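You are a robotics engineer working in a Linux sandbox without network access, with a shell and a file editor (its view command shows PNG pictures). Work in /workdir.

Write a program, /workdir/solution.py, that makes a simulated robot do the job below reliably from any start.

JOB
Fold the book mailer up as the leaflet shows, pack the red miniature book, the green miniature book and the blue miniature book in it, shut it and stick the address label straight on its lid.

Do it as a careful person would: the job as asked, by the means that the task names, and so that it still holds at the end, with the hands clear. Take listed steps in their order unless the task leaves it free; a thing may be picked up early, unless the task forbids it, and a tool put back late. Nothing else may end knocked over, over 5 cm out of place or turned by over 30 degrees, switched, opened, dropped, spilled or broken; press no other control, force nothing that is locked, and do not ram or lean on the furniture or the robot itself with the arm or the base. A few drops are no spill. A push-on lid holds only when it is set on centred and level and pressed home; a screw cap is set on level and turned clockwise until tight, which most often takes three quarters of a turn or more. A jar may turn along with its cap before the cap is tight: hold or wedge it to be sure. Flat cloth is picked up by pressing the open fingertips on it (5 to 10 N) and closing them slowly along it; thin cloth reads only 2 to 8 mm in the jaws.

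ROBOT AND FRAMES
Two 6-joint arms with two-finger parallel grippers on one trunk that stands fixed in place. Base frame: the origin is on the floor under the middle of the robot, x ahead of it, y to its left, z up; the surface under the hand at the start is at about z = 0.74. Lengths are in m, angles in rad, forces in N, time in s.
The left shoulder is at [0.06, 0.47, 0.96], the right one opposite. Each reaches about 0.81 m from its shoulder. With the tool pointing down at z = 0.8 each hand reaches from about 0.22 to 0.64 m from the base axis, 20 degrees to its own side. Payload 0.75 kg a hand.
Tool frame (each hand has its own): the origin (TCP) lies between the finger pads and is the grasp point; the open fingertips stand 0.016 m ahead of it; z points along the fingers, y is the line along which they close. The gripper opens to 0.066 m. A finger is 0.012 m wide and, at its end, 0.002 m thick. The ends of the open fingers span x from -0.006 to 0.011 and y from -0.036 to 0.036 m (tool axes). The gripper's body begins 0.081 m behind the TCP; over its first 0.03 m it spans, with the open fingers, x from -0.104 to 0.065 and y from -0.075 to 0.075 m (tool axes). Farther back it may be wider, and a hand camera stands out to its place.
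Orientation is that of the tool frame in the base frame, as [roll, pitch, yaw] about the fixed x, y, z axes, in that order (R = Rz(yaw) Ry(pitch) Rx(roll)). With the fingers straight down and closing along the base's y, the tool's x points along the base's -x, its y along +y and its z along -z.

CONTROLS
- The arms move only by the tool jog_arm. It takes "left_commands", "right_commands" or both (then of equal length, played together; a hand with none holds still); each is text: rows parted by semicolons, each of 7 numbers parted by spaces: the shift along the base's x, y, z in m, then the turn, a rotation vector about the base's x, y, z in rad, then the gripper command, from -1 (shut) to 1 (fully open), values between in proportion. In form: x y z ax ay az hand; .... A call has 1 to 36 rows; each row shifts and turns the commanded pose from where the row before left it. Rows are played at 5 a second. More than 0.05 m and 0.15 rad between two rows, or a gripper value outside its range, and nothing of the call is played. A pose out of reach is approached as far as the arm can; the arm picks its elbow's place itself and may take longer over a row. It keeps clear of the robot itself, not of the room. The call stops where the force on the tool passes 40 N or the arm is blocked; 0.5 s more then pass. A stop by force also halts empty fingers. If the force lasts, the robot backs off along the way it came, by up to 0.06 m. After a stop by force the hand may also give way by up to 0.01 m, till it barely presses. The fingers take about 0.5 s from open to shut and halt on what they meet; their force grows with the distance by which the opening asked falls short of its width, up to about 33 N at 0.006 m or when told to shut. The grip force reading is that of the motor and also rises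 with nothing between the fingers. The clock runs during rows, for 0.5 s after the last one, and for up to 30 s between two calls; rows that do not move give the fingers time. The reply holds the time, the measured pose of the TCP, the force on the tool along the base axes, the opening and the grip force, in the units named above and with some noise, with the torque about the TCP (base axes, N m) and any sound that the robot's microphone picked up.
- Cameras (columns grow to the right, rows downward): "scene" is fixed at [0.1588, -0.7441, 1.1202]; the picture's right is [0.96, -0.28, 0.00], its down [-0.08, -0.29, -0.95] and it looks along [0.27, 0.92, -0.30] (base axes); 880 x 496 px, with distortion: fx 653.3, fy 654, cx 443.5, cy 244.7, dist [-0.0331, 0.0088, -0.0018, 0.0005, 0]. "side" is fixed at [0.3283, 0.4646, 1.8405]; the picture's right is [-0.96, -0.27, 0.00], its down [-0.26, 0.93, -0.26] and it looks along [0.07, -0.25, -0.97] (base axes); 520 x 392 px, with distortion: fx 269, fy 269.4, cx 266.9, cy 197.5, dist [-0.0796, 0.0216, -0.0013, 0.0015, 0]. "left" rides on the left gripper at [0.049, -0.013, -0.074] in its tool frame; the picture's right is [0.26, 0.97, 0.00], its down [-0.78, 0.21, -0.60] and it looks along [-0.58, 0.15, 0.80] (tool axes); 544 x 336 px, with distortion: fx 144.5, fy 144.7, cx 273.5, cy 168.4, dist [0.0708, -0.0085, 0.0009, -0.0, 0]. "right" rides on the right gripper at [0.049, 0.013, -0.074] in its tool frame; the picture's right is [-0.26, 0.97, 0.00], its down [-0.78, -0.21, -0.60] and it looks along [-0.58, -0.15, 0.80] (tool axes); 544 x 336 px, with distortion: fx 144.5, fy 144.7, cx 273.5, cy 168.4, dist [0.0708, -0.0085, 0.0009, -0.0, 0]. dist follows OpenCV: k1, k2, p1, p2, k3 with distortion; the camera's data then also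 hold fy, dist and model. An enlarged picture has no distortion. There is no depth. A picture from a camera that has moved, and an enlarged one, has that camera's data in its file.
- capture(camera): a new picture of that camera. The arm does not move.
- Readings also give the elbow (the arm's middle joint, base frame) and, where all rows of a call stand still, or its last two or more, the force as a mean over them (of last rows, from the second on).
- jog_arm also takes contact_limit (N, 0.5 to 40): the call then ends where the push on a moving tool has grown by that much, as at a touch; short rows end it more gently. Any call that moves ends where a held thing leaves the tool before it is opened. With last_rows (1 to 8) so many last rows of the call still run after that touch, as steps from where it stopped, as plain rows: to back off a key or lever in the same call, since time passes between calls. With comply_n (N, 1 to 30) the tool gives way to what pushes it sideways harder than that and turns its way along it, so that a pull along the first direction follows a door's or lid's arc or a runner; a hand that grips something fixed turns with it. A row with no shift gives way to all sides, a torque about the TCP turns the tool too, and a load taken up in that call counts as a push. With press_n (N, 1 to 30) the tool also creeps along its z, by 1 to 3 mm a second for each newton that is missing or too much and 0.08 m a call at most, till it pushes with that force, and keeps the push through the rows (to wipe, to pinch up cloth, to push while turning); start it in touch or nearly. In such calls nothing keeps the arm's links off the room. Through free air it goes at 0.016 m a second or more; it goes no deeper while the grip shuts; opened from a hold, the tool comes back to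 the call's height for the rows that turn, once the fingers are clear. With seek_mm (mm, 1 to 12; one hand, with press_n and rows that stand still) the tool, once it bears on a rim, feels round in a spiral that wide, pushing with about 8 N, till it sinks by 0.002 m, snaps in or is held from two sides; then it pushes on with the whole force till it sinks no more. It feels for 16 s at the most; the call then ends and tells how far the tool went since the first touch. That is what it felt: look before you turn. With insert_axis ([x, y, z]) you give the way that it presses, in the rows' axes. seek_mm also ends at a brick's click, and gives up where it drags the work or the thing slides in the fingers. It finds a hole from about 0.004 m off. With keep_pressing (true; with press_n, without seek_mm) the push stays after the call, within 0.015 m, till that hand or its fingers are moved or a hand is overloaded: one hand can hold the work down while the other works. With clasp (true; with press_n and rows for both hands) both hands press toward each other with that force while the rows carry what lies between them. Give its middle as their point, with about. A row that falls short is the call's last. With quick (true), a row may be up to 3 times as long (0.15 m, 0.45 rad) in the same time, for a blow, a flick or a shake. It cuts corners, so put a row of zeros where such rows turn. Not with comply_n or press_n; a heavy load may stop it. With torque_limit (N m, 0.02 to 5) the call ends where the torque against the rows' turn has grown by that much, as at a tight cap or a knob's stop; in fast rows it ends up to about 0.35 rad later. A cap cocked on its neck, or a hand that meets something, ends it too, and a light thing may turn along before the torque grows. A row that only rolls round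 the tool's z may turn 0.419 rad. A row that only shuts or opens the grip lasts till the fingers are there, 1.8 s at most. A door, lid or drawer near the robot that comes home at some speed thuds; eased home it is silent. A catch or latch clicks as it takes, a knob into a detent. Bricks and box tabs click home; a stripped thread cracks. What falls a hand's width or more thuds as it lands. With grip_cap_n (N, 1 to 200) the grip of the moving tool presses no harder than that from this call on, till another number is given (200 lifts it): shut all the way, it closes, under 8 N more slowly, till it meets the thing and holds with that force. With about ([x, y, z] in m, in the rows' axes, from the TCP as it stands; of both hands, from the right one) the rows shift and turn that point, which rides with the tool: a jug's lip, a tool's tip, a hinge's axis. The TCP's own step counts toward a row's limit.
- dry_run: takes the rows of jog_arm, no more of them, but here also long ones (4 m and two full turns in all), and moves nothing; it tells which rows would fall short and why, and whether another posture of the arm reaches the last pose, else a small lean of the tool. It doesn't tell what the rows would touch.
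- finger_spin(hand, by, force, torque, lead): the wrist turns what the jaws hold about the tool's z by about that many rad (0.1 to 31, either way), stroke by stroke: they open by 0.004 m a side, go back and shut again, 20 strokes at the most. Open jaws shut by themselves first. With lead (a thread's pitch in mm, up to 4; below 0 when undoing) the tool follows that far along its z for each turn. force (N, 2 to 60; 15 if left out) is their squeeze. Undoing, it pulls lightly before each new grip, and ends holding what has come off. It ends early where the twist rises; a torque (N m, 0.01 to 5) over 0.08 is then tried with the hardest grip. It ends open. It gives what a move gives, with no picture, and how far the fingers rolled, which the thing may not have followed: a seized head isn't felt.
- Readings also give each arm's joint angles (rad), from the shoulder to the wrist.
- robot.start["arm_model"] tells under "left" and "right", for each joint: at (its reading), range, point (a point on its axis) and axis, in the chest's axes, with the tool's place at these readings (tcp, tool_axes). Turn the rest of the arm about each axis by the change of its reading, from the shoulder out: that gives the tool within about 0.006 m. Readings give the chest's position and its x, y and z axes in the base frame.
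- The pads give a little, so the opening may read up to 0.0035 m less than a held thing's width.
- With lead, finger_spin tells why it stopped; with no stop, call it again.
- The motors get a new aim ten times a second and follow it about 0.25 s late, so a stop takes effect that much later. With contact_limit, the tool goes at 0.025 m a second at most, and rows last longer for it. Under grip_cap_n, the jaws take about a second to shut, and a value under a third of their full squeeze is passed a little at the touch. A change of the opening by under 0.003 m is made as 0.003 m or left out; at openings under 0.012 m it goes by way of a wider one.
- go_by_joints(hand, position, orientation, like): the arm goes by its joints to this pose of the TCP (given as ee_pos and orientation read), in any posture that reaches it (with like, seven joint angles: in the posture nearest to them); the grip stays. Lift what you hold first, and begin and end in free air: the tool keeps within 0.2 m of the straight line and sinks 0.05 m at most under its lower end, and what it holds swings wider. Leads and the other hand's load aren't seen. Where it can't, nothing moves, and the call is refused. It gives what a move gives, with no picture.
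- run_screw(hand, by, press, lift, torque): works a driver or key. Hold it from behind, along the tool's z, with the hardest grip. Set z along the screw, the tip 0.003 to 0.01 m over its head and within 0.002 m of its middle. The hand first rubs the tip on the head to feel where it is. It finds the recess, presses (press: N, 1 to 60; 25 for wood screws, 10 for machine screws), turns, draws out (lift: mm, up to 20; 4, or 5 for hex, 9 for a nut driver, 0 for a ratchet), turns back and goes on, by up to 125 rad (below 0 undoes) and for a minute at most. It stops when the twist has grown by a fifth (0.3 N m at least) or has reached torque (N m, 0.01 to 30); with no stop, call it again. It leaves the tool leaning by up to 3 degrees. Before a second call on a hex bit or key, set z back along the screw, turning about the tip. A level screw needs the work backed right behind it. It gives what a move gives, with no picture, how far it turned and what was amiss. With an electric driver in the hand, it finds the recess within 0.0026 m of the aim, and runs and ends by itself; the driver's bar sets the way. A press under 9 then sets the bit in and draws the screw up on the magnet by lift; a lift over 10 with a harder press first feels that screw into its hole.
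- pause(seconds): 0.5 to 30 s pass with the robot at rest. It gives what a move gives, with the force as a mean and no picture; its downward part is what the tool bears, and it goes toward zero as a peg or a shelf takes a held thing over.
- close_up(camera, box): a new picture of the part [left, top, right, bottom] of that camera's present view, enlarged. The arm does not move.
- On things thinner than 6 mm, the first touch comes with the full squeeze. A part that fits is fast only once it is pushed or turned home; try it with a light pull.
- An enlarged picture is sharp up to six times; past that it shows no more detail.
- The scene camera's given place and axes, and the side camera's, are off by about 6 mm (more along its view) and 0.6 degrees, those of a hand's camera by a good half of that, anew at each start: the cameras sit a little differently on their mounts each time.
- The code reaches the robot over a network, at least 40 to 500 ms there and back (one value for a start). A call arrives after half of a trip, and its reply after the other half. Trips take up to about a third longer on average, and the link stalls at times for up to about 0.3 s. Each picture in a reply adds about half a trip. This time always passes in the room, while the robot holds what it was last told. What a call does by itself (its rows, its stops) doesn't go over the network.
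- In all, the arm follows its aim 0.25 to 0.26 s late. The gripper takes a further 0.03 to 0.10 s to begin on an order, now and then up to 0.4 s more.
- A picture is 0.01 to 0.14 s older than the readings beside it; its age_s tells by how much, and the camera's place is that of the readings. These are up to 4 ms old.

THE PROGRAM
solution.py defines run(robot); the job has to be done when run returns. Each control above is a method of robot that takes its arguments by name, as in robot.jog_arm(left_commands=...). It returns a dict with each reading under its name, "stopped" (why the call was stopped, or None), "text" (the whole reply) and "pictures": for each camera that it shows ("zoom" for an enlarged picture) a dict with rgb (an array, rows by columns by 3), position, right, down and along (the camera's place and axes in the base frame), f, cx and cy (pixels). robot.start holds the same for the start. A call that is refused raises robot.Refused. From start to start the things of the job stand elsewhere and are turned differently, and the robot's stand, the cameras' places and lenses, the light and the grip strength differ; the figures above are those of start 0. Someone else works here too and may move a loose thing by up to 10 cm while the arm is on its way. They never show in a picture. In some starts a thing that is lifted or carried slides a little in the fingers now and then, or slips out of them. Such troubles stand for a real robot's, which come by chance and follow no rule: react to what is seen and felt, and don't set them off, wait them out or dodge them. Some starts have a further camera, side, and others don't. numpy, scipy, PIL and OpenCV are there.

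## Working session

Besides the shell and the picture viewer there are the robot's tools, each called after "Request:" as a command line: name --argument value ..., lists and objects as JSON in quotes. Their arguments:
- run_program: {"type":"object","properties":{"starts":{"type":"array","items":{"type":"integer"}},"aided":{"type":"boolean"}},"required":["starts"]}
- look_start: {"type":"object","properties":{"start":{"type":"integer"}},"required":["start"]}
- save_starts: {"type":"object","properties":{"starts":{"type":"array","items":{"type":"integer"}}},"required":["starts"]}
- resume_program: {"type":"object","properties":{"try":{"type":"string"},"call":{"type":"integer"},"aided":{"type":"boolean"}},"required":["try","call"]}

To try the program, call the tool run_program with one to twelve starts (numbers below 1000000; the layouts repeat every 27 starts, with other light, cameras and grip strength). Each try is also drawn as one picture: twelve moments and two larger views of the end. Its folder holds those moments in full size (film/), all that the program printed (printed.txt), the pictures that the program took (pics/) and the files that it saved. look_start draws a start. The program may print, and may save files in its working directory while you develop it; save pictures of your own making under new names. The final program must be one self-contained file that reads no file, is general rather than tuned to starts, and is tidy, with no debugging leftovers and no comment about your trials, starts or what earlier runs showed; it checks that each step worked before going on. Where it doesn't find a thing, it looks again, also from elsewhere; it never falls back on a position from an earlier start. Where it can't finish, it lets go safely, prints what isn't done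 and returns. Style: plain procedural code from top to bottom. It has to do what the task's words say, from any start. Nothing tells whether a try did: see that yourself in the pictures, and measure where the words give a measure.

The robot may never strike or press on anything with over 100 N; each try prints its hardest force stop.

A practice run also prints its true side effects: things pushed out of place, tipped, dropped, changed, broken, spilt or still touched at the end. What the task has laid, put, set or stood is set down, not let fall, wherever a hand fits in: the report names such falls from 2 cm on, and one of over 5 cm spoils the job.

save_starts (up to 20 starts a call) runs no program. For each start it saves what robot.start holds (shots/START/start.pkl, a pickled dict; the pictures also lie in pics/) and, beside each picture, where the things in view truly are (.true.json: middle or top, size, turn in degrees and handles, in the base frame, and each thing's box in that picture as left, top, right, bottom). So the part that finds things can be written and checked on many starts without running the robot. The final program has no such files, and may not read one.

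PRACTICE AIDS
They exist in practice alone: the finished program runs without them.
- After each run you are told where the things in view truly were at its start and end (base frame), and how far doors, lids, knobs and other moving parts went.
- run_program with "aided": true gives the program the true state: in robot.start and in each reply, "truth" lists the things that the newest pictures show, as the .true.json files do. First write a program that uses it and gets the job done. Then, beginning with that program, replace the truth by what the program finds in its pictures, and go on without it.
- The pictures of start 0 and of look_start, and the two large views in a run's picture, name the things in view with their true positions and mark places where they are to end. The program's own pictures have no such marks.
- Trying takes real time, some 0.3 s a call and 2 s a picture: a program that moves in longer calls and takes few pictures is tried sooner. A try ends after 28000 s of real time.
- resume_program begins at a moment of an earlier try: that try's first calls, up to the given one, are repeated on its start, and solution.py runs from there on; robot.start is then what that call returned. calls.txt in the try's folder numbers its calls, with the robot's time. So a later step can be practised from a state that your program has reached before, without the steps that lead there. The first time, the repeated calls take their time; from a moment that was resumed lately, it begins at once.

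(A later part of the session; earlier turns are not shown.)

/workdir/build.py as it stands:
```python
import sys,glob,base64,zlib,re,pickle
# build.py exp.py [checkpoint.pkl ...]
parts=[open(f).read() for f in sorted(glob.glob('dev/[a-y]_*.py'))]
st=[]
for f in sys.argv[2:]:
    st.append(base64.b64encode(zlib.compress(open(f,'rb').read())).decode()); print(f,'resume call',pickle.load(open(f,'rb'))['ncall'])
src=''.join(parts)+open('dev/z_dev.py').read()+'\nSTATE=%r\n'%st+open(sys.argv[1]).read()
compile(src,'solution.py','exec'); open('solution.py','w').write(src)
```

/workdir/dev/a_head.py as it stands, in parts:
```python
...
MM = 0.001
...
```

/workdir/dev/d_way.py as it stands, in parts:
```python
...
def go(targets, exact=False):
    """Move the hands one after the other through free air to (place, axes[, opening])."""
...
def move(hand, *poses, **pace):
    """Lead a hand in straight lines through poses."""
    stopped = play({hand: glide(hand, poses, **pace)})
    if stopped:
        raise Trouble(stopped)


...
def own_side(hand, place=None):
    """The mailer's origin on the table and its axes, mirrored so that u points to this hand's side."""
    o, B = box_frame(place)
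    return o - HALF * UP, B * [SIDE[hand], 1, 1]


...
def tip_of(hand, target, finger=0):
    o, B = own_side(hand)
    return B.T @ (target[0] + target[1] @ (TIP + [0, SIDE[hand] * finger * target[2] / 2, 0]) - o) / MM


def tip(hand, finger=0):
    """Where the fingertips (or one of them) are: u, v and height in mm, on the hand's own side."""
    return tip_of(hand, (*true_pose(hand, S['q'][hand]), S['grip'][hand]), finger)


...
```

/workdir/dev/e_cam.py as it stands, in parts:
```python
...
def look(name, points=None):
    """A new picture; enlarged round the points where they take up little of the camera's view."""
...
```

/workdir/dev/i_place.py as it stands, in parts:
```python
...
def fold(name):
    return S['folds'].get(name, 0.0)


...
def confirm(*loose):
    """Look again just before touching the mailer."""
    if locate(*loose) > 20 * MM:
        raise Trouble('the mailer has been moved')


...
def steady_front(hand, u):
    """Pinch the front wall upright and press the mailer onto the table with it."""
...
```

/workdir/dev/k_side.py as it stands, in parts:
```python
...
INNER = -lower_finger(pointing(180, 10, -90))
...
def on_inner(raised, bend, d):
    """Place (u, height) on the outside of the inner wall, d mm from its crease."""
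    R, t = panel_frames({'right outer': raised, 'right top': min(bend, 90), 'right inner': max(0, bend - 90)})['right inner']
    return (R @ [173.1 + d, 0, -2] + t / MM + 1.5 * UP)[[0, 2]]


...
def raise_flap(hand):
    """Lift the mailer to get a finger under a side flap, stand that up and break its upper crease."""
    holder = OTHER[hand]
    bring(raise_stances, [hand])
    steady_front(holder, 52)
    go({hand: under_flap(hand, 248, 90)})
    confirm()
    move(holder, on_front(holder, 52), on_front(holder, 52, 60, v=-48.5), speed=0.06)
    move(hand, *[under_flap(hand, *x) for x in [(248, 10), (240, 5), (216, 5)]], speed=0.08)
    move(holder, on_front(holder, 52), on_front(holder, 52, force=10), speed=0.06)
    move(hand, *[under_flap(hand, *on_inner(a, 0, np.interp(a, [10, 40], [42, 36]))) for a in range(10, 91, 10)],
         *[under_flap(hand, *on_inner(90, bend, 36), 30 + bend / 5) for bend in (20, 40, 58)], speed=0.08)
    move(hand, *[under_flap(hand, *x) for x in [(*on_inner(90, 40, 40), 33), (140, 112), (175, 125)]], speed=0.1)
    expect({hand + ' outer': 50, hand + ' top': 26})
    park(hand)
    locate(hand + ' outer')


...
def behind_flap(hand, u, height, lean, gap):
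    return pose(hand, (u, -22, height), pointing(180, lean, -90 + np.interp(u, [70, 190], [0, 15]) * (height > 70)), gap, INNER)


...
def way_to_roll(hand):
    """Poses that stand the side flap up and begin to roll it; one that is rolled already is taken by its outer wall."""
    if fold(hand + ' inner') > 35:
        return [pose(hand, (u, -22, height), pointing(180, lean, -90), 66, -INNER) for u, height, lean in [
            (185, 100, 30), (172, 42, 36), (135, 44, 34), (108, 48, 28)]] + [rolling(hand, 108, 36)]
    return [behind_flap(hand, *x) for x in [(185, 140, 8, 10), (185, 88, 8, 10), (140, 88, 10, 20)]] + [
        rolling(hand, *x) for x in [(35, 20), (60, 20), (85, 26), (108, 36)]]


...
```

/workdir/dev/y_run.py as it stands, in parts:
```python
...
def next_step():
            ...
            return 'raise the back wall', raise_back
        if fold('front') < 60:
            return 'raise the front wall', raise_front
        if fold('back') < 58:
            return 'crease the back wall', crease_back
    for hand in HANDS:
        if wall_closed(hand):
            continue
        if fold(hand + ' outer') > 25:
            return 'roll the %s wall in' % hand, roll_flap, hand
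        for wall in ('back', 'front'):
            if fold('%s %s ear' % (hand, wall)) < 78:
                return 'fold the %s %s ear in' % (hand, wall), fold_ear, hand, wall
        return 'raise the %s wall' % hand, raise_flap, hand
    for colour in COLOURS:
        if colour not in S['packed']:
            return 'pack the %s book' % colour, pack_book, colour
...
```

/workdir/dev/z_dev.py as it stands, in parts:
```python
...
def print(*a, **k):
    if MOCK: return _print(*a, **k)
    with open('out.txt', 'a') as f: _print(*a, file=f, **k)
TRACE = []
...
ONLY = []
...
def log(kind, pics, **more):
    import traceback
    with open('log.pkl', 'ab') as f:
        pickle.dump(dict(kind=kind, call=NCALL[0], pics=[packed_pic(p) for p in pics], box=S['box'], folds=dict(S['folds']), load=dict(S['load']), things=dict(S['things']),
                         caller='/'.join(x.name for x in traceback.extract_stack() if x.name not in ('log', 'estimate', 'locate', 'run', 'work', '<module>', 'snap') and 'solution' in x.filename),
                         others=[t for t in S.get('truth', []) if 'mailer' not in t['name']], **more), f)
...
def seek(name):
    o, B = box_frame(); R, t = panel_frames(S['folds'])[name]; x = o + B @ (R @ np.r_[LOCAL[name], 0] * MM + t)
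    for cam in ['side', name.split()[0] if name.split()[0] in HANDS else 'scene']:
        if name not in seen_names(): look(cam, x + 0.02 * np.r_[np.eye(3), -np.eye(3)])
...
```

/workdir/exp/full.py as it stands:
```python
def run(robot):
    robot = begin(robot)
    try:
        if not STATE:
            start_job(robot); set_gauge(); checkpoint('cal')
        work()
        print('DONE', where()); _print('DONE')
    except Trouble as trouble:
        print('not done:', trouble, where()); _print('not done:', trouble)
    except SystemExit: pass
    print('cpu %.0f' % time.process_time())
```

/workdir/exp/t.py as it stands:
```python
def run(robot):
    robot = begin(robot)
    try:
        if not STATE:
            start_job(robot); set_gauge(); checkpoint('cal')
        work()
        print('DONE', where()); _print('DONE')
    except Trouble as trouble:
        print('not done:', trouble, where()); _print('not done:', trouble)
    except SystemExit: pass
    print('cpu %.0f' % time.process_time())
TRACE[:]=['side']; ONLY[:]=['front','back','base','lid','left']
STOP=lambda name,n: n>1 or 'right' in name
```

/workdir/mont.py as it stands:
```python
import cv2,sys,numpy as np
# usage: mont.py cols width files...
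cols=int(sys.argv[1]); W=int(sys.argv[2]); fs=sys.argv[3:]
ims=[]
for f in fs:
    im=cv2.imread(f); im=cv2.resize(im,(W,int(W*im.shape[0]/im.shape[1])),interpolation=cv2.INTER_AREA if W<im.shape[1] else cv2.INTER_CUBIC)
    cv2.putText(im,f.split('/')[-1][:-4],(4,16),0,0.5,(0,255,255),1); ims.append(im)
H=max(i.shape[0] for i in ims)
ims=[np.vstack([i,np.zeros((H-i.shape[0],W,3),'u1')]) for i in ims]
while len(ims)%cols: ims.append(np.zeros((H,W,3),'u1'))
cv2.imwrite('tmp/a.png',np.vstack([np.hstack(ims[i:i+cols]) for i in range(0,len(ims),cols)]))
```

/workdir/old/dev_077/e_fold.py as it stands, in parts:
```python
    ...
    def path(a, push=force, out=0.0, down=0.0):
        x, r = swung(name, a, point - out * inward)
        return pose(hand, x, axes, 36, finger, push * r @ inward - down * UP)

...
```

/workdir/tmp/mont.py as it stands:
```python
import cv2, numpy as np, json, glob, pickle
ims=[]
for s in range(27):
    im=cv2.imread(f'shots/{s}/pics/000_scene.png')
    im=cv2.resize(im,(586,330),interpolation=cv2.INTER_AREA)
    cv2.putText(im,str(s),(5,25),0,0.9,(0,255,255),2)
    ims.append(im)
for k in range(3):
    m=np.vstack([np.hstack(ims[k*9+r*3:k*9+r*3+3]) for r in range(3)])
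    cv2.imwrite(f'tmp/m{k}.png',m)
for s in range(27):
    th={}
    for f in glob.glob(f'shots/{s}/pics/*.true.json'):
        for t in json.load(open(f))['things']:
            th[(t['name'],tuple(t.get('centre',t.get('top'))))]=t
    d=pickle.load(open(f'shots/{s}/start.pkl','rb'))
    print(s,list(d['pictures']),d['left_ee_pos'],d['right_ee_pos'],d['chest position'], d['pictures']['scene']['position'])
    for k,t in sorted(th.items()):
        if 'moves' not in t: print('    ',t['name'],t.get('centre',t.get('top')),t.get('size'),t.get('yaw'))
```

```bash
cd /workdir && sed -n 1631,1633p runs/085_start7/solution.py | cut -c1-150; grep -n "^def behind_flap" -A14 runs/078_start15/solution.py;  grep -n "^def roll_flap" -A34 runs/078_start15/solution.py | cut -c1-190; grep -n "30 + bend" runs/078_start15/solution.py; ls runs/085_start7/film
```

```text
    move(hand, *way_to_roll(hand)[:4], speed=0.08)
    move(hand, *way_to_roll(hand)[4:], *[rolling(hand, *x) for x in [(125, 44), (140, 48), (150, 48), (158, 46)]], speed=0.04)
    expect({hand + ' ' + name: 90 for name in ('outer', 'top', 'inner', 'back ear', 'front ear')})
1562:def behind_flap(hand, u, height, lean, gap):
1563-    return pose(hand, (u, -22, height), pointing(180, lean, -90 + np.interp(u, [70, 190], [0, 15]) * (height > 70)), gap, INNER)
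1564-
1565-
1566-def rolling(hand, bend, d):
1567-    """The pose with one finger on the inner wall as it is rolled down, and the other backing the outer wall."""
1568-    lean = np.interp(bend, [60, 110, 145], [20, 16, -3])
1569-    u, height = on_inner(90, bend, d)
1570-    return behind_flap(hand, u, height, lean, max(13, (np.interp(bend, [80, 120], [116, 105]) - u) / np.cos(np.radians(lean))))
1571-
1572-
1573-def round_back(hand, u, v, height, lean, gap):
1574-    return pose(hand, (u, v, height), facing(pointing(180, lean)[:, 2], (0, -1, 0)), gap)
1575-
1576-
1620:def roll_flap(hand):
1621-    """Roll the inner wall down over the ears, stroke its tab into the slot and press the wall home from above."""
1622-    holder = OTHER[hand]
1623-    first = not wall_closed(holder)
1624-    bring(roll_stances, [hand])
1625-    steady_front(holder, 52)
1626-    go({hand: behind_flap(hand, 185, 140, 8, 10)})
1627-    confirm()
1628-    move(hand, behind_flap(hand, 185, 88, 8, 10), behind_flap(hand, 140, 88, 10, 20), rolling(hand, 35, 20), speed=0.08)
1629-    move(hand, *[rolling(hand, *x) for x in [(60, 20), (85, 26), (108, 36), (125, 44), (140, 48), (150, 48), (158, 46)]], speed=0.04)
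1630-    expect({hand + ' ' + name: 90 for name in ('outer', 'top', 'inner', 'back ear', 'front ear')})
1631-    squeeze_wall(hand)
1632-    if first:
1633-        let_go(holder)
1634-    limit_grip(hand, 8)
1635-    if first:
1636-        way_out = steady_back(holder)
1637-    move(hand, astride(hand, 19, 0, 6), astride(hand, 6, 0, 10), speed=0.02)
1638-    limit_grip(hand, FULL_GRIP)
1639-    move(hand, *[astride(hand, 12, 26)] * 3, astride(hand, 78, 26), speed=0.1)
1640-    move(hand, *[astride(hand, 78, 1, u=98.5)] * 2, astride(hand, 68, 1, u=98.5), astride(hand, 65, 1, 18, 98.5), speed=0.06)
1641-    unload(hand, rise=40)
1642-    if first:
1643-        move(holder, *way_out, speed=0.08)
1644-    expect({'back': 90, 'lid': 0})
1645-    park(*HANDS)
1646-    locate(hand + ' outer', 'back', 'front')
1647-
1648-
1649-# ---------------------------------------------------------------- packing the books
1650-
1651-PACKING_LEAN = 18
1652-SLOTS = {'red': 58, 'green': -58, 'blue': 0}
1653-BOOK_VIEWS = [(0.36, 0.44, 8), (0.48, 0.46, 20), (0.30, 0.56, 0), (0.42, 0.28, 20)]
1654-
1550:         *[under_flap(hand, *on_inner(90, bend, 36), 30 + bend / 5) for bend in (20, 40, 60, 75)], speed=0.08)
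00_0s.png
01_25s.png
02_53s.png
03_75s.png
04_99s.png
05_127s.png
06_152s.png
07_192s.png
08_244s.png
09_310s.png
10_392s.png
11_484s.png
```

```bash
cd /workdir
cat exp/full.py > exp/t.py; cat >> exp/t.py <<'E'
def shot(tag):
    o,B=own_side('left'); x=o+B@np.array([100,0,60])*MM
    p=look('right', x+0.05*np.r_[np.eye(3),-np.eye(3)]); cv2.imwrite('s_%s.png'%tag,p['rgb'][...,::-1])
def work():
    hand='left'; steady_front('right',52)
    go({hand: way_to_roll(hand)[0]}); confirm()
    TRACE[:]=['side','left outer','left top','left inner']; ONLY[:]=['front','back','base','lid','left']
    for k,t in enumerate(way_to_roll(hand)[1:]):
        move(hand,t,speed=.05); print('     goal in',tip_of(hand,t,INNER),'out',tip_of(hand,t,-INNER),'is',tip(hand,INNER),tip(hand,-INNER)); shot(k)
E
python3 build.py exp/t.py runs/085_start7/ck_264.pkl
```

```text
runs/085_start7/ck_264.pkl resume call 264
```

Request:
resume_program --try "085_start7" --call 264 --aided true

```text
start 7: the program ran to its end; ended at 423 s after 28 calls; force stops 2, the hardest at 43 N; side effects: parcel front is still touched; parcel left roll is still touched; picture: runs/086_start7/film.png
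truly, at the start (base frame, m): book mailer middle [0.335, 0.048, 0.741], turned -74.0 degrees; miniature book middle [0.496, 0.317, 0.76], turned -25.0 degrees; book mailer inside top [0.339, 0.05, 0.743], turned -74.0 degrees; miniature book middle [0.536, 0.417, 0.76], turned -22.0 degrees; miniature book middle [0.576, 0.517, 0.76], turned -19.0 degrees; address label middle [0.381, -0.276, 0.815], turned -99.0 degrees; book board middle [0.536, 0.417, 0.746], turned -22.0 degrees; book mailer front wall middle [0.256, 0.025, 0.741], turned to 0.0 degrees (shut 90.0, open 0.0); book mailer right front ear middle [0.291, -0.092, 0.741], turned to -0.0 degrees (shut 90.0, open 0.0); book mailer right outer wall middle [0.373, -0.081, 0.741], turned to -0.0 degrees (shut 90.0, open 0.0); book mailer left lid wing middle [0.461, 0.205, 0.741], turned to 0.0 degrees (shut 90.0, open 0.0); book mailer right wall top middle [0.383, -0.115, 0.741], turned to -0.0 degrees (shut 90.0, open 0.0); book mailer left back ear middle [0.38, 0.189, 0.741], turned to 0.0 degrees (shut 90.0, open 0.0); book mailer back wall middle [0.415, 0.072, 0.741], turned to -0.0 degrees (shut 90.0, open 0.0); book mailer right back ear middle [0.448, -0.047, 0.741], turned to 0.0 degrees (shut 90.0, open 0.0); book mailer right inner wall middle [0.392, -0.147, 0.741], turned to -0.0 degrees (shut 90.0, open 0.0)
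truly, at the end (base frame, m): book mailer middle [0.345, 0.037, 0.741], turned -90.0 degrees; miniature book middle [0.496, 0.317, 0.76], turned -25.0 degrees; book mailer inside top [0.349, 0.037, 0.743], turned -90.0 degrees; miniature book middle [0.536, 0.417, 0.76], turned -22.0 degrees; miniature book middle [0.576, 0.517, 0.76], turned -19.0 degrees; address label middle [0.381, -0.276, 0.815], turned -99.0 degrees; book mailer left inner wall middle [0.345, 0.102, 0.803], turned to -1.3 degrees (shut 90.0, open 0.0); book mailer left wall top middle [0.345, 0.136, 0.804], turned to 92.3 degrees (shut 90.0, open 0.0); book mailer left front ear middle [0.315, 0.129, 0.772], turned to 111.8 degrees (shut 90.0, open 0.0); book mailer right front ear middle [0.278, -0.08, 0.772], turned to -38.9 degrees (shut 90.0, open 0.0); book mailer front wall middle [0.293, 0.037, 0.773], turned to 90.0 degrees (shut 90.0, open 0.0); book mailer left outer wall middle [0.345, 0.14, 0.773], turned to 91.0 degrees (shut 90.0, open 0.0); book mailer left back ear middle [0.377, 0.128, 0.773], turned to 112.2 degrees (shut 90.0, open 0.0); book mailer right outer wall middle [0.344, -0.098, 0.742], turned to 0.5 degrees (shut 90.0, open 0.0); book mailer left lid wing middle [0.408, 0.151, 0.854], turned to -15.3 degrees (shut 90.0, open 0.0); book mailer lid middle [0.401, 0.037, 0.854], turned to 0.9 degrees (shut 90.0, open 0.0)
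truly, parts that move: book mailer front wall turns from 90 (shut) to 0 (open) degrees: 0 at the start, 0 to 160.1 on the way, 90 at the end; book mailer right front ear turns from 90 (shut) to 0 (open) degrees: -0 at the start, -74.5 to -0 on the way, -38.9 at the end; book mailer right outer wall turns from 90 (shut) to 0 (open) degrees: -0 at the start, -0 to 2.6 on the way, 0.5 at the end; book mailer left lid wing turns from 90 (shut) to 0 (open) degrees: 0 at the start, -42.5 to 17.8 on the way, -15.3 at the end; book mailer right wall top turns from 90 (shut) to 0 (open) degrees: -0 at the start, -0.4 to 0.1 on the way, -0.3 at the end; book mailer left back ear turns from 90 (shut) to 0 (open) degrees: 0 at the start, -36.2 to 172 on the way, 112.2 at the end; book mailer back wall turns from 90 (shut) to 0 (open) degrees: -0 at the start, -0 to 150 on the way, 83.4 at the end; book mailer right back ear turns from 90 (shut) to 0 (open) degrees: 0 at the start, -36.2 to 0 on the way, -15.8 at the end
not done: stopped in row 2 (left hand): the force on the tool passed its limit at 41 N (the readings are from after the stop); the commanded pose is now the measured one
```

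```bash
cd /workdir && cut -c1-190 runs/086_start7/out.txt | grep -v TEXT; python3 mont.py 3 480 runs/086_start7/s_*.png
```

```text
  276 work:2269 box -0,0,0 B=83 F=90 LBE~100 LFE=101 LO=45 LT=58 | l [190, -26, 86] g9.6 F[-1, 2, 6]
     goal in [185. -22.  88.] out [194.6 -24.5  86.7] is [185.6 -24.9  86.6] [195.2 -27.3  85.3]
  279 work:2269 box -0,0,0 B=83 F=90 LBE=101 LFE=101 LO=45 LT=59 | l [150, -27, 86] g20.6 F[6, -6, 3]
     goal in [140. -22.  88.] out [159.5 -25.   84.6] is [140.7 -25.4  87.2] [160.2 -28.4  83.8]
  282 work:2269 box -0,0,-0 B=83 F=90 LBE=101 LFE=101 LO=70 LT=73 | l [105, -24, 81] g28.6 F[7, -7, 3]
     goal in [ 89.5 -22.   87.7] out [116.  -23.2  78.1] is [ 91.7 -23.8  85.6] [118.3 -25.1  76.2]
  285 work:2269 box -0,-0,-0 B=83 F=90 LBE=101 LFE=101 LI=3 LO=72 LT=83 | l [99, -24, 72] g37.4 F[5, -5, 4]
     goal in [ 81.1 -22.   79.8] out [116.  -22.9  67.1] is [ 82.  -23.5  78.5] [116.9 -24.5  65.8]
  288 work:2269 box -0,0,-0 B=83 F=90 LBE=108 LFE=101 LO=82 LT=97 | l [86, -24, 72] g45.4 F[9, -10, 19]
     goal in [ 70.8 -22.   69.5] out [114.6 -22.   55.3] is [ 64.3 -23.4  79.5] [107.8 -24.1  64.4]
   STOP 291 work:2269 stopped in row 2 (left hand): th {'left': 2} ('l', [74, -24, 73], [3.3, -2.7, 4.4], [48, 20, 112, 23, 34, -145])
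  291 work:2269 box -0,0,-0 B~87 F=90 LBE=113 LFE=112 LO=91 LT=92 | l [74, -24, 73] g48.8 F[-3, 3, 4]
not done: stopped in row 2 (left hand): the force on the tool passed its limit at 41 N (the readings are from after the stop); the commanded pose is now the measured one 344,39,-90 B~83 F=90
cpu 1
```

View /workdir/tmp/a.png

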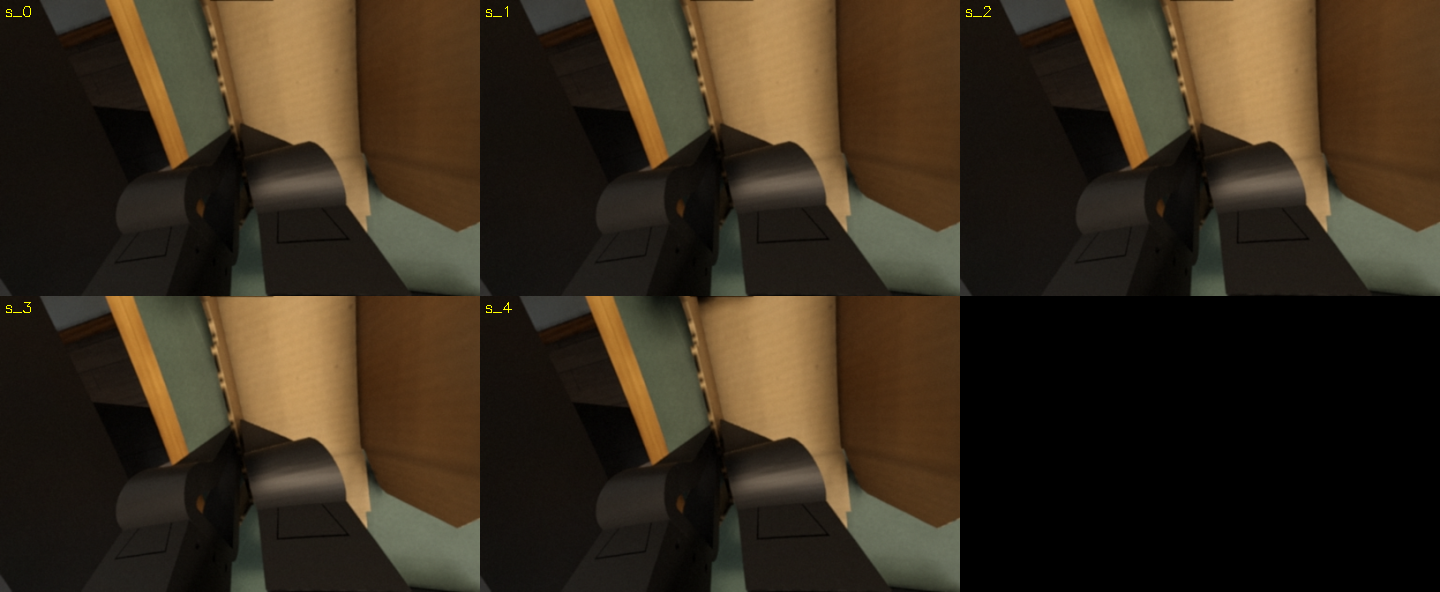

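```bash
cd /workdir
python3 - <<'E'
p='dev/k_side.py'; s=open(p).read()
s=s.replace("for bend in (20, 40, 58)]","for bend in (20, 40, 60, 78)]")
s=s.replace('''    lean = np.interp(bend, [60, 110, 145], [20, 16, -3])
    u, height = on_inner(90, bend, d)
    return behind_flap(hand, u, height, lean, max(13, (np.interp(bend, [80, 120], [116, 105]) - u) / np.cos(np.radians(lean))))''',
'''    lean = np.interp(bend, [70, 110, 145], [24, 17, -3])
    u, height = on_inner(90, bend, d)
    backing = np.interp(bend, [60, 85, 108, 125], [132, 128, 109, 105])
    return behind_flap(hand, u, height, lean, max(13, (backing - u) / np.cos(np.radians(lean))))''')
s=s.replace("[(185, 140, 8, 10), (185, 88, 8, 10), (140, 88, 10, 20)]","[(195, 135, 8, 10), (192, 80, 8, 10), (140, 86, 12, 24)]")
open(p,'w').write(s)
p='dev/y_run.py'; s=open(p).read()
s=s.replace("""        if fold(hand + ' outer') > 25:""","""        if fold(hand + ' outer') > 40 or fold(hand + ' inner') > 35:""")
open(p,'w').write(s)
E
cat exp/full.py > exp/t.py; cat >> exp/t.py <<'E'
TRACE[:]=['side','scene','lid','tuck']; ONLY[:]=['front','back','base','lid','tuck','left wing','right wing']
STOP=lambda name,n: n>1
E
python3 build.py exp/t.py runs/085_start1/ck_508.pkl; ls runs/085_start1/pics | grep -c side
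```

```text
runs/085_start1/ck_508.pkl resume call 508
38
```

Request:
resume_program --try "085_start1" --call 508 --aided true

```text
start 1: the program ran to its end; ended at 1113 s after 199 calls; force stops 1, the hardest at 40 N; side effects: none; picture: runs/087_start1/film.png
truly, at the start (base frame, m): book mailer middle [0.299, 0.062, 0.741], turned -113.0 degrees; miniature book middle [0.384, 0.587, 0.76], turned -166.0 degrees; book mailer inside top [0.302, 0.06, 0.743], turned -113.0 degrees; miniature book middle [0.415, 0.484, 0.76], turned -163.0 degrees; miniature book middle [0.446, 0.38, 0.76], turned -160.0 degrees; address label middle [0.336, -0.321, 0.815], turned -54.0 degrees; book mailer right outer wall middle [0.246, -0.062, 0.741], turned to -0.0 degrees (shut 90.0, open 0.0); book mailer back wall middle [0.375, 0.03, 0.741], turned to -0.0 degrees (shut 90.0, open 0.0); book mailer front wall middle [0.222, 0.094, 0.741], turned to 0.0 degrees (shut 90.0, open 0.0); book mailer right back ear middle [0.326, -0.083, 0.741], turned to 0.0 degrees (shut 90.0, open 0.0); book mailer right front ear middle [0.176, -0.019, 0.741], turned to -0.0 degrees (shut 90.0, open 0.0); book mailer right wall top middle [0.233, -0.095, 0.741], turned to -0.0 degrees (shut 90.0, open 0.0); book mailer right inner wall middle [0.22, -0.126, 0.741], turned to -0.0 degrees (shut 90.0, open 0.0); book mailer lid middle [0.45, -0.002, 0.741], turned to -0.0 degrees (shut 90.0, open 0.0); book mailer right lid wing middle [0.405, -0.108, 0.741], turned to 0.0 degrees (shut 90.0, open 0.0); book mailer left outer wall middle [0.351, 0.186, 0.741], turned to -0.0 degrees (shut 90.0, open 0.0)
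truly, at the end (base frame, m): book mailer middle [0.359, 0.11, 0.741], turned -90.0 degrees; miniature book middle [0.366, 0.056, 0.751], turned 92.0 degrees; book mailer inside top [0.363, 0.11, 0.743], turned -90.0 degrees; miniature book middle [0.369, 0.175, 0.751], turned 87.0 degrees; miniature book middle [0.364, 0.121, 0.751], turned 87.0 degrees; address label middle [0.336, -0.321, 0.815], turned -54.0 degrees; book mailer left wall top middle [0.359, 0.21, 0.804], turned to 93.6 degrees (shut 90.0, open 0.0); book mailer right wall top middle [0.359, 0.01, 0.804], turned to 94.0 degrees (shut 90.0, open 0.0); book mailer left lid wing middle [0.358, 0.202, 0.79], turned to 90.5 degrees (shut 90.0, open 0.0); book mailer right lid wing middle [0.358, 0.018, 0.79], turned to 89.1 degrees (shut 90.0, open 0.0); book mailer left outer wall middle [0.359, 0.213, 0.773], turned to 89.6 degrees (shut 90.0, open 0.0); book mailer right outer wall middle [0.359, 0.006, 0.773], turned to 89.6 degrees (shut 90.0, open 0.0); book mailer left front ear middle [0.331, 0.21, 0.772], turned to 89.5 degrees (shut 90.0, open 0.0); book mailer left inner wall middle [0.359, 0.206, 0.773], turned to 85.7 degrees (shut 90.0, open 0.0); book mailer right inner wall middle [0.359, 0.014, 0.773], turned to 85.3 degrees (shut 90.0, open 0.0); book mailer left back ear middle [0.388, 0.21, 0.772], turned to 89.5 degrees (shut 90.0, open 0.0)
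truly, parts that move: book mailer right outer wall turns from 90 (shut) to 0 (open) degrees: -0 at the start, -0 to 90.5 on the way, 89.6 at the end; book mailer back wall turns from 90 (shut) to 0 (open) degrees: -0 at the start, -0 to 90.8 on the way, 90.1 at the end; book mailer front wall turns from 90 (shut) to 0 (open) degrees: 0 at the start, 0 to 160 on the way, 90 at the end; book mailer right back ear turns from 90 (shut) to 0 (open) degrees: 0 at the start, -42.7 to 172 on the way, 91.1 at the end; book mailer right front ear turns from 90 (shut) to 0 (open) degrees: -0 at the start, -74 to 172 on the way, 90 at the end; book mailer right wall top turns from 90 (shut) to 0 (open) degrees: -0 at the start, -0.4 to 98.8 on the way, 94 at the end; book mailer right inner wall turns from 90 (shut) to 0 (open) degrees: -0 at the start, -0 to 110.9 on the way, 85.3 at the end; book mailer lid turns from 90 (shut) to 0 (open) degrees: -0 at the start, -11.1 to 80.3 on the way, 80.1 at the end
```

```bash
cd /workdir && cut -c1-170 runs/087_start1/out.txt | grep -v TEXT | sed 's/B=90 //; s/F=90 //; s/B~90 //; s/F~90 //'; echo; sed -n '/shut the lid \[/,/shut the lid #3/p' runs/085_start1/out.txt | cut -c1-170
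```

```text
>> shut the lid [508, 920s] 358,110,-90 LW~94 RW~101
   plan lid_stances left 12 None
  509 set_wing:1850 box 0,-0,0 LW=94 RW=101 | r [91, -36, 120] g44.0 F[11, -2, 3]
  512 set_wing:1850 box 0,-0,0 LW=94 RW=101 | r [91, -34, 122] g44.0 F[7, -2, 2]
  515 set_wing:1850 box 0,-0,0 LW=94 RW=101 | r [93, -33, 121] g44.0 F[13, -3, 2]
  518 set_wing:1850 box 0,-0,0 LW=94 RW=101 | r [92, -32, 121] g44.0 F[10, -4, 3]
  523 set_wing:1852 box 0,-0,0 LW=94 RW=101 | r [95, 11, 119] g44.0 F[13, -5, 2]
  526 set_wing:1853 box 0,-0,0 LW=94 RW=101 | r [92, 13, 121] g44.0 F[12, -4, 3]
  529 set_wing:1853 box 0,-0,0 LW=94 RW=101 | r [92, 13, 126] g44.0 F[-8, 3, -6]
  532 set_wing:1853 box 0,-0,0 LW=94 RW=101 | r [92, 13, 123] g44.0 F[8, -3, 2]
  535 set_wing:1854 box 0,0,0 LW=94 RW=88 | r [93, -34, 118] g30.2 F[-15, 4, -6]
  538 press_wall:1864 box 0,0,0 LW=94 RW=88 | r [103, -6, 90] g0.0 F[-1, 1, 5]
  543 press_wall:1864 box 0,0,0 LW=94 RW=88 | r [99, -5, 94] g0.0 F[-1, 0, -7]
  548 press_wall:1864 box 0,0,0 LW=94 RW=88 | r [100, -7, 93] g0.0 F[-10, 9, -6]
  553 press_wall:1864 box 0,0,0 LW=94 RW=88 | r [101, -4, 95] g0.0 F[-1, 0, -9]
  558 press_wall:1865 box 0,0,0 LW=94 RW=88 | r [102, -7, 66] g0.0 F[3, -3, 5]
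  563 press_wall:1866 box 0,0,0 LW=94 RW=88 | r [100, -5, 68] g0.0 F[-1, 0, -7]
  568 press_wall:1866 box 0,0,0 LW=94 RW=88 | r [100, -5, 71] g0.0 F[-1, 1, -7]
  573 press_wall:1866 box 0,0,0 LW=94 RW=88 | r [99, -4, 72] g0.0 F[-4, 3, -7]
  578 press_wall:1867 box 0,0,0 LW=94 RW=88 | r [100, -5, 64] g0.0 F[4, -4, 21]
  583 crease_tuck:1878 box 0,0,0 LW~94 RW=88 | l [26, 47, 244] g35.8 F[0, 1, 4]
  588 crease_tuck:1881 box -0,0,-0 LW=94 RW=88 | l [28, 50, 191] g2.0 F[-2, 3, 7]
  591 crease_tuck:1882 box -0,1,-1 B~87 LW=94 L=-6 RW=88 T=102 | l [27, 44, 161] g2.0 F[9, -5, 7]
  594 crease_tuck:1883 box -1,1,-1 B=89 LW=94 RW=88 T=54 | l [29, -14, 210] g30.5 F[-6, 3, -5]
  597 park:1160 box -0,1,-1 B=89 LW=94 RW=88 T=54 | l [201, -22, 168] g65.5 F[0, 2, 5]
  603 set_wing:1850 box 0,0,-0 B~89 F~89 LW=94 RW=88 T~54 | l [94, -35, 121] g44.5 F[-1, 1, 4]
  610 set_wing:1850 box 0,0,-0 B~89 F~89 LW=94 RW=88 T~54 | l [91, -33, 122] g44.5 F[7, -4, 1]
  617 set_wing:1850 box 0,0,-0 B~89 F~89 LW=94 RW=88 T~54 | l [92, -30, 122] g44.5 F[7, -2, 1]
  624 set_wing:1850 box 0,0,-0 B~89 F~89 LW=94 RW=88 T~54 | l [93, -32, 123] g44.5 F[-9, 4, -7]
  633 set_wing:1852 box 0,-0,0 B~89 F~89 LW=94 RW=88 T~54 | l [92, 12, 122] g44.5 F[6, -4, 3]
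  640 set_wing:1854 box -0,-0,0 B~89 F~89 LW=90 RW=88 T~54 | l [91, -32, 122] g30.5 F[-7, 5, -7]
  647 shut_lid:1909 box -0,0,0 LW=90 RW=88 T=54 | l [21, 33, 212] g44.5 F[8, -8, -2]
  650 shut_lid:1909 box -0,0,0 LW=90 RW=88 T=54 | l [20, 35, 212] g44.5 F[3, -5, 0]
  653 shut_lid:1909 box -0,0,0 LW=90 RW=88 T=54 | l [20, 34, 212] g44.5 F[-6, 6, -2]
  656 shut_lid:1909 box -0,0,0 LW=90 RW=88 T=54 | l [19, 34, 213] g44.5 F[-8, 9, -2]
  661 shut_lid:1912 box -0,0,-0 LW=90 L=5 RW=88 T=110 | l [21, 30, 149] g44.7 F[1, 0, 7]
  664 shut_lid:1913 box 0,0,-0 B~91 LW=90 L=6 RW=88 T=119 | l [21, 28, 146] g30.1 F[-8, 10, 0]
  667 shut_lid:1915 box 0,0,0 B~91 LW=90 L=37 RW=89 T=116 | l [19, -10, 122] g27.7 F[-6, 5, 5]
  670 shut_lid:1915 box 0,-0,0 B~91 LW=90 L=45 RW=89 T=114 | l [19, -17, 114] g27.7 F[-7, 6, 3]
  673 shut_lid:1916 box 0,0,-0 LW=90 L=73 RW=89 T=110 | l [18, -29, 80] g29.7 F[1, -2, 8]
  676 shut_lid:1916 box 0,0,-0 LW=90 L=78 RW=89 T=105 | l [17, -30, 73] g32.6 F[2, -4, 7]
  679 shut_lid:1917 box -0,0,-0 LW=90 L=77 RW=89 T=100 | l [22, -34, 72] g43.7 F[-7, 3, -5]
  682 shut_lid:1918 box -0,0,0 B~91 LW=90 L=80 RW=89 T=98 | l [22, -46, 72] g65.7 F[4, -1, 33]
  685 shut_lid:1920 box -0,0,-0 LW=90 L=80 RW=89 T=98 | l [26, -48, 111] g65.7 F[0, 1, -8]
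  688 close_lid:1945 box -0,0,-0 LW=90 L=80 RW=89 T=98 | r [99, -5, 114] g0.0 F[0, -1, -7]
  691 park:1160 box -0,0,-0 LW~90 L=80 RW=89 T=98 | l [200, -22, 170] g65.7 F[-1, 10, -3]
  694 park:1160 box 0,0,-0 LW=90 L~81 RW=89 T~90 | r [200, -21, 171] g65.8 F[-7, 7, -4]
>> shut the lid #2 [707, 1106s] 359,110,-90 LW=90 L~80 RW=89 T~90
cpu 5

>> shut the lid [508, 918s] 358,110,-90 B~90 F~90 LW=94 RW=101
   plan lid_stances left 12 None
>> shut the lid #2 [576, 1040s] 398,114,-87 B~91 F~89 LW=88 L~-5 RW=82 T~90
   plan lid_stances left 21 None
>> shut the lid #3 [633, 1142s] 398,114,-87 B~90 F~90 LW=89 L~80 RW=89 T~90
```

```bash
cd /workdir && sed -n 509,577p runs/085_start1/calls.txt | awk '{printf "%s:%s:%s ", $1,$2,substr($4,1,3)}'; echo; ls runs/085_start1/film; ls runs/085_start1/pics/*.png | tail -70 | head -36 | xargs -n1 basename | tr '\n' ' '
```

```text
509:926.1:jog 510:927.4:jog 511:928.7:jog 512:930.0:jog 513:930.4:clo 514:931.0:clo 515:933.0:jog 516:934.2:jog 517:935.6:jog 518:936.9:jog 519:940.0:jog 520:948.1:jog 521:949.4:jog 522:950.7:jog 523:952.0:jog 524:953.5:jog 525:954.8:jog 526:956.1:jog 527:957.3:jog 528:959.1:jog 529:962.8:jog 530:964.2:jog 531:965.5:jog 532:966.8:jog 533:967.1:clo 534:967.6:cap 535:971.1:jog 536:976.0:jog 537:980.0:jog 538:984.6:jog 539:985.0:clo 540:985.6:cap 541:986.1:cap 542:986.7:clo 543:987.3:clo 544:987.8:clo 545:988.4:clo 546:993.4:jog 547:993.7:clo 548:994.2:cap 549:996.7:jog 550:998.0:jog 551:999.3:jog 552:1000.5:jog 553:1004.0:jog 554:1010.4:jog 555:1011.7:jog 556:1012.9:jog 557:1014.3:jog 558:1014.6:clo 559:1015.3:cap 560:1018.5:jog 561:1020.0:jog 562:1022.5:jog 563:1025.2:jog 564:1026.8:jog 565:1029.5:jog 566:1031.8:jog 567:1034.0:jog 568:1036.9:jog 569:1040.9:jog 570:1041.3:clo 571:1041.8:clo 572:1042.4:cap 573:1043.0:clo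 574:1043.5:clo 575:1044.0:clo 576:1044.5:clo 577:1050.1:jog 
00_0s.png
01_39s.png
02_83s.png
03_144s.png
04_205s.png
05_295s.png
06_410s.png
07_560s.png
08_734s.png
09_908s.png
10_1069s.png
11_1234s.png
511_zoom.png 512_right.png 519_left.png 520_right.png 529_zoom.png 530_zoom.png 531_side.png 532_zoom.png 533_zoom.png 538_left.png 539_zoom.png 546_left.png 547_right.png 556_zoom.png 557_right.png 558_side.png 559_zoom.png 560_zoom.png 565_zoom.png 566_zoom.png 586_zoom.png 587_right.png 592_zoom.png 593_right.png 594_side.png 595_zoom.png 596_zoom.png 597_zoom.png 598_zoom.png 600_zoom.png 601_right.png 612_zoom.png 613_right.png 624_zoom.png 625_zoom.png 626_side.png 
```

```bash
cd /workdir && cat > tmp/logs.py <<'E'
import pickle,cv2,numpy as np
def load(run):
    out=[]
    with open('/workdir/runs/%s/log.pkl'%run,'rb') as f:
        while True:
            try: out.append(pickle.load(f))
            except EOFError: return out
def unpack(p): return {**p,'rgb':cv2.imdecode(p['rgb'],1)}
E
python3 - <<'E'
import sys; sys.path.insert(0,'tmp')
from logs import *
L=load('085_start1')
for i,e in enumerate(L):
    if e['kind']=='locate' and 505<e['call']<640: print(i,e['call'],e['caller'],np.round(e['true'][0]*[1000,1000,57.3]),{k:round(v) for k,v in e['true'][1].items() if k in('lid','tuck','left wing','right wing','back')})
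k=0
for e in L:
    if e['kind']=='locate' and 555<e['call']<580:
        for p in e['pics']: cv2.imwrite('tmp/p%d.png'%k,unpack(p)['rgb'][...,::-1]); k+=1
E
python3 mont.py 2 520 tmp/p0.png tmp/p1.png tmp/p2.png tmp/p3.png
```

```text
59 508 fold_wing [358. 110. -90.] {'left wing': 94, 'right wing': 101, 'back': 90, 'lid': 1, 'tuck': 0}
60 514 close_lid/set_wing/confirm [358. 110. -90.] {'left wing': 94, 'right wing': 101, 'back': 90, 'lid': 1, 'tuck': 0}
61 534 close_lid/crease_tuck/confirm [357. 114. -89.] {'left wing': 94, 'right wing': 81, 'back': 90, 'lid': 2, 'tuck': 0}
62 545 close_lid/crease_tuck [396. 113. -86.] {'left wing': 94, 'right wing': 82, 'back': 91, 'lid': 1, 'tuck': 53}
63 548 close_lid/set_wing/confirm [396. 113. -86.] {'left wing': 94, 'right wing': 82, 'back': 91, 'lid': 1, 'tuck': 53}
64 559 close_lid/shut_lid/confirm [396. 113. -86.] {'left wing': 88, 'right wing': 82, 'back': 91, 'lid': 1, 'tuck': 41}
65 576 close_lid [398. 114. -87.] {'left wing': 88, 'right wing': 82, 'back': 91, 'lid': -5, 'tuck': 90}
66 580 close_lid/set_wing/confirm [398. 114. -87.] {'left wing': 88, 'right wing': 82, 'back': 89, 'lid': -1, 'tuck': 63}
67 600 close_lid/set_wing/confirm [398. 114. -87.] {'left wing': 88, 'right wing': 88, 'back': 89, 'lid': -1, 'tuck': 63}
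68 611 close_lid/shut_lid/confirm [398. 114. -87.] {'left wing': 90, 'right wing': 88, 'back': 90, 'lid': -1, 'tuck': 63}
69 633 close_lid [398. 114. -87.] {'left wing': 89, 'right wing': 89, 'back': 90, 'lid': 80, 'tuck': 90}
```

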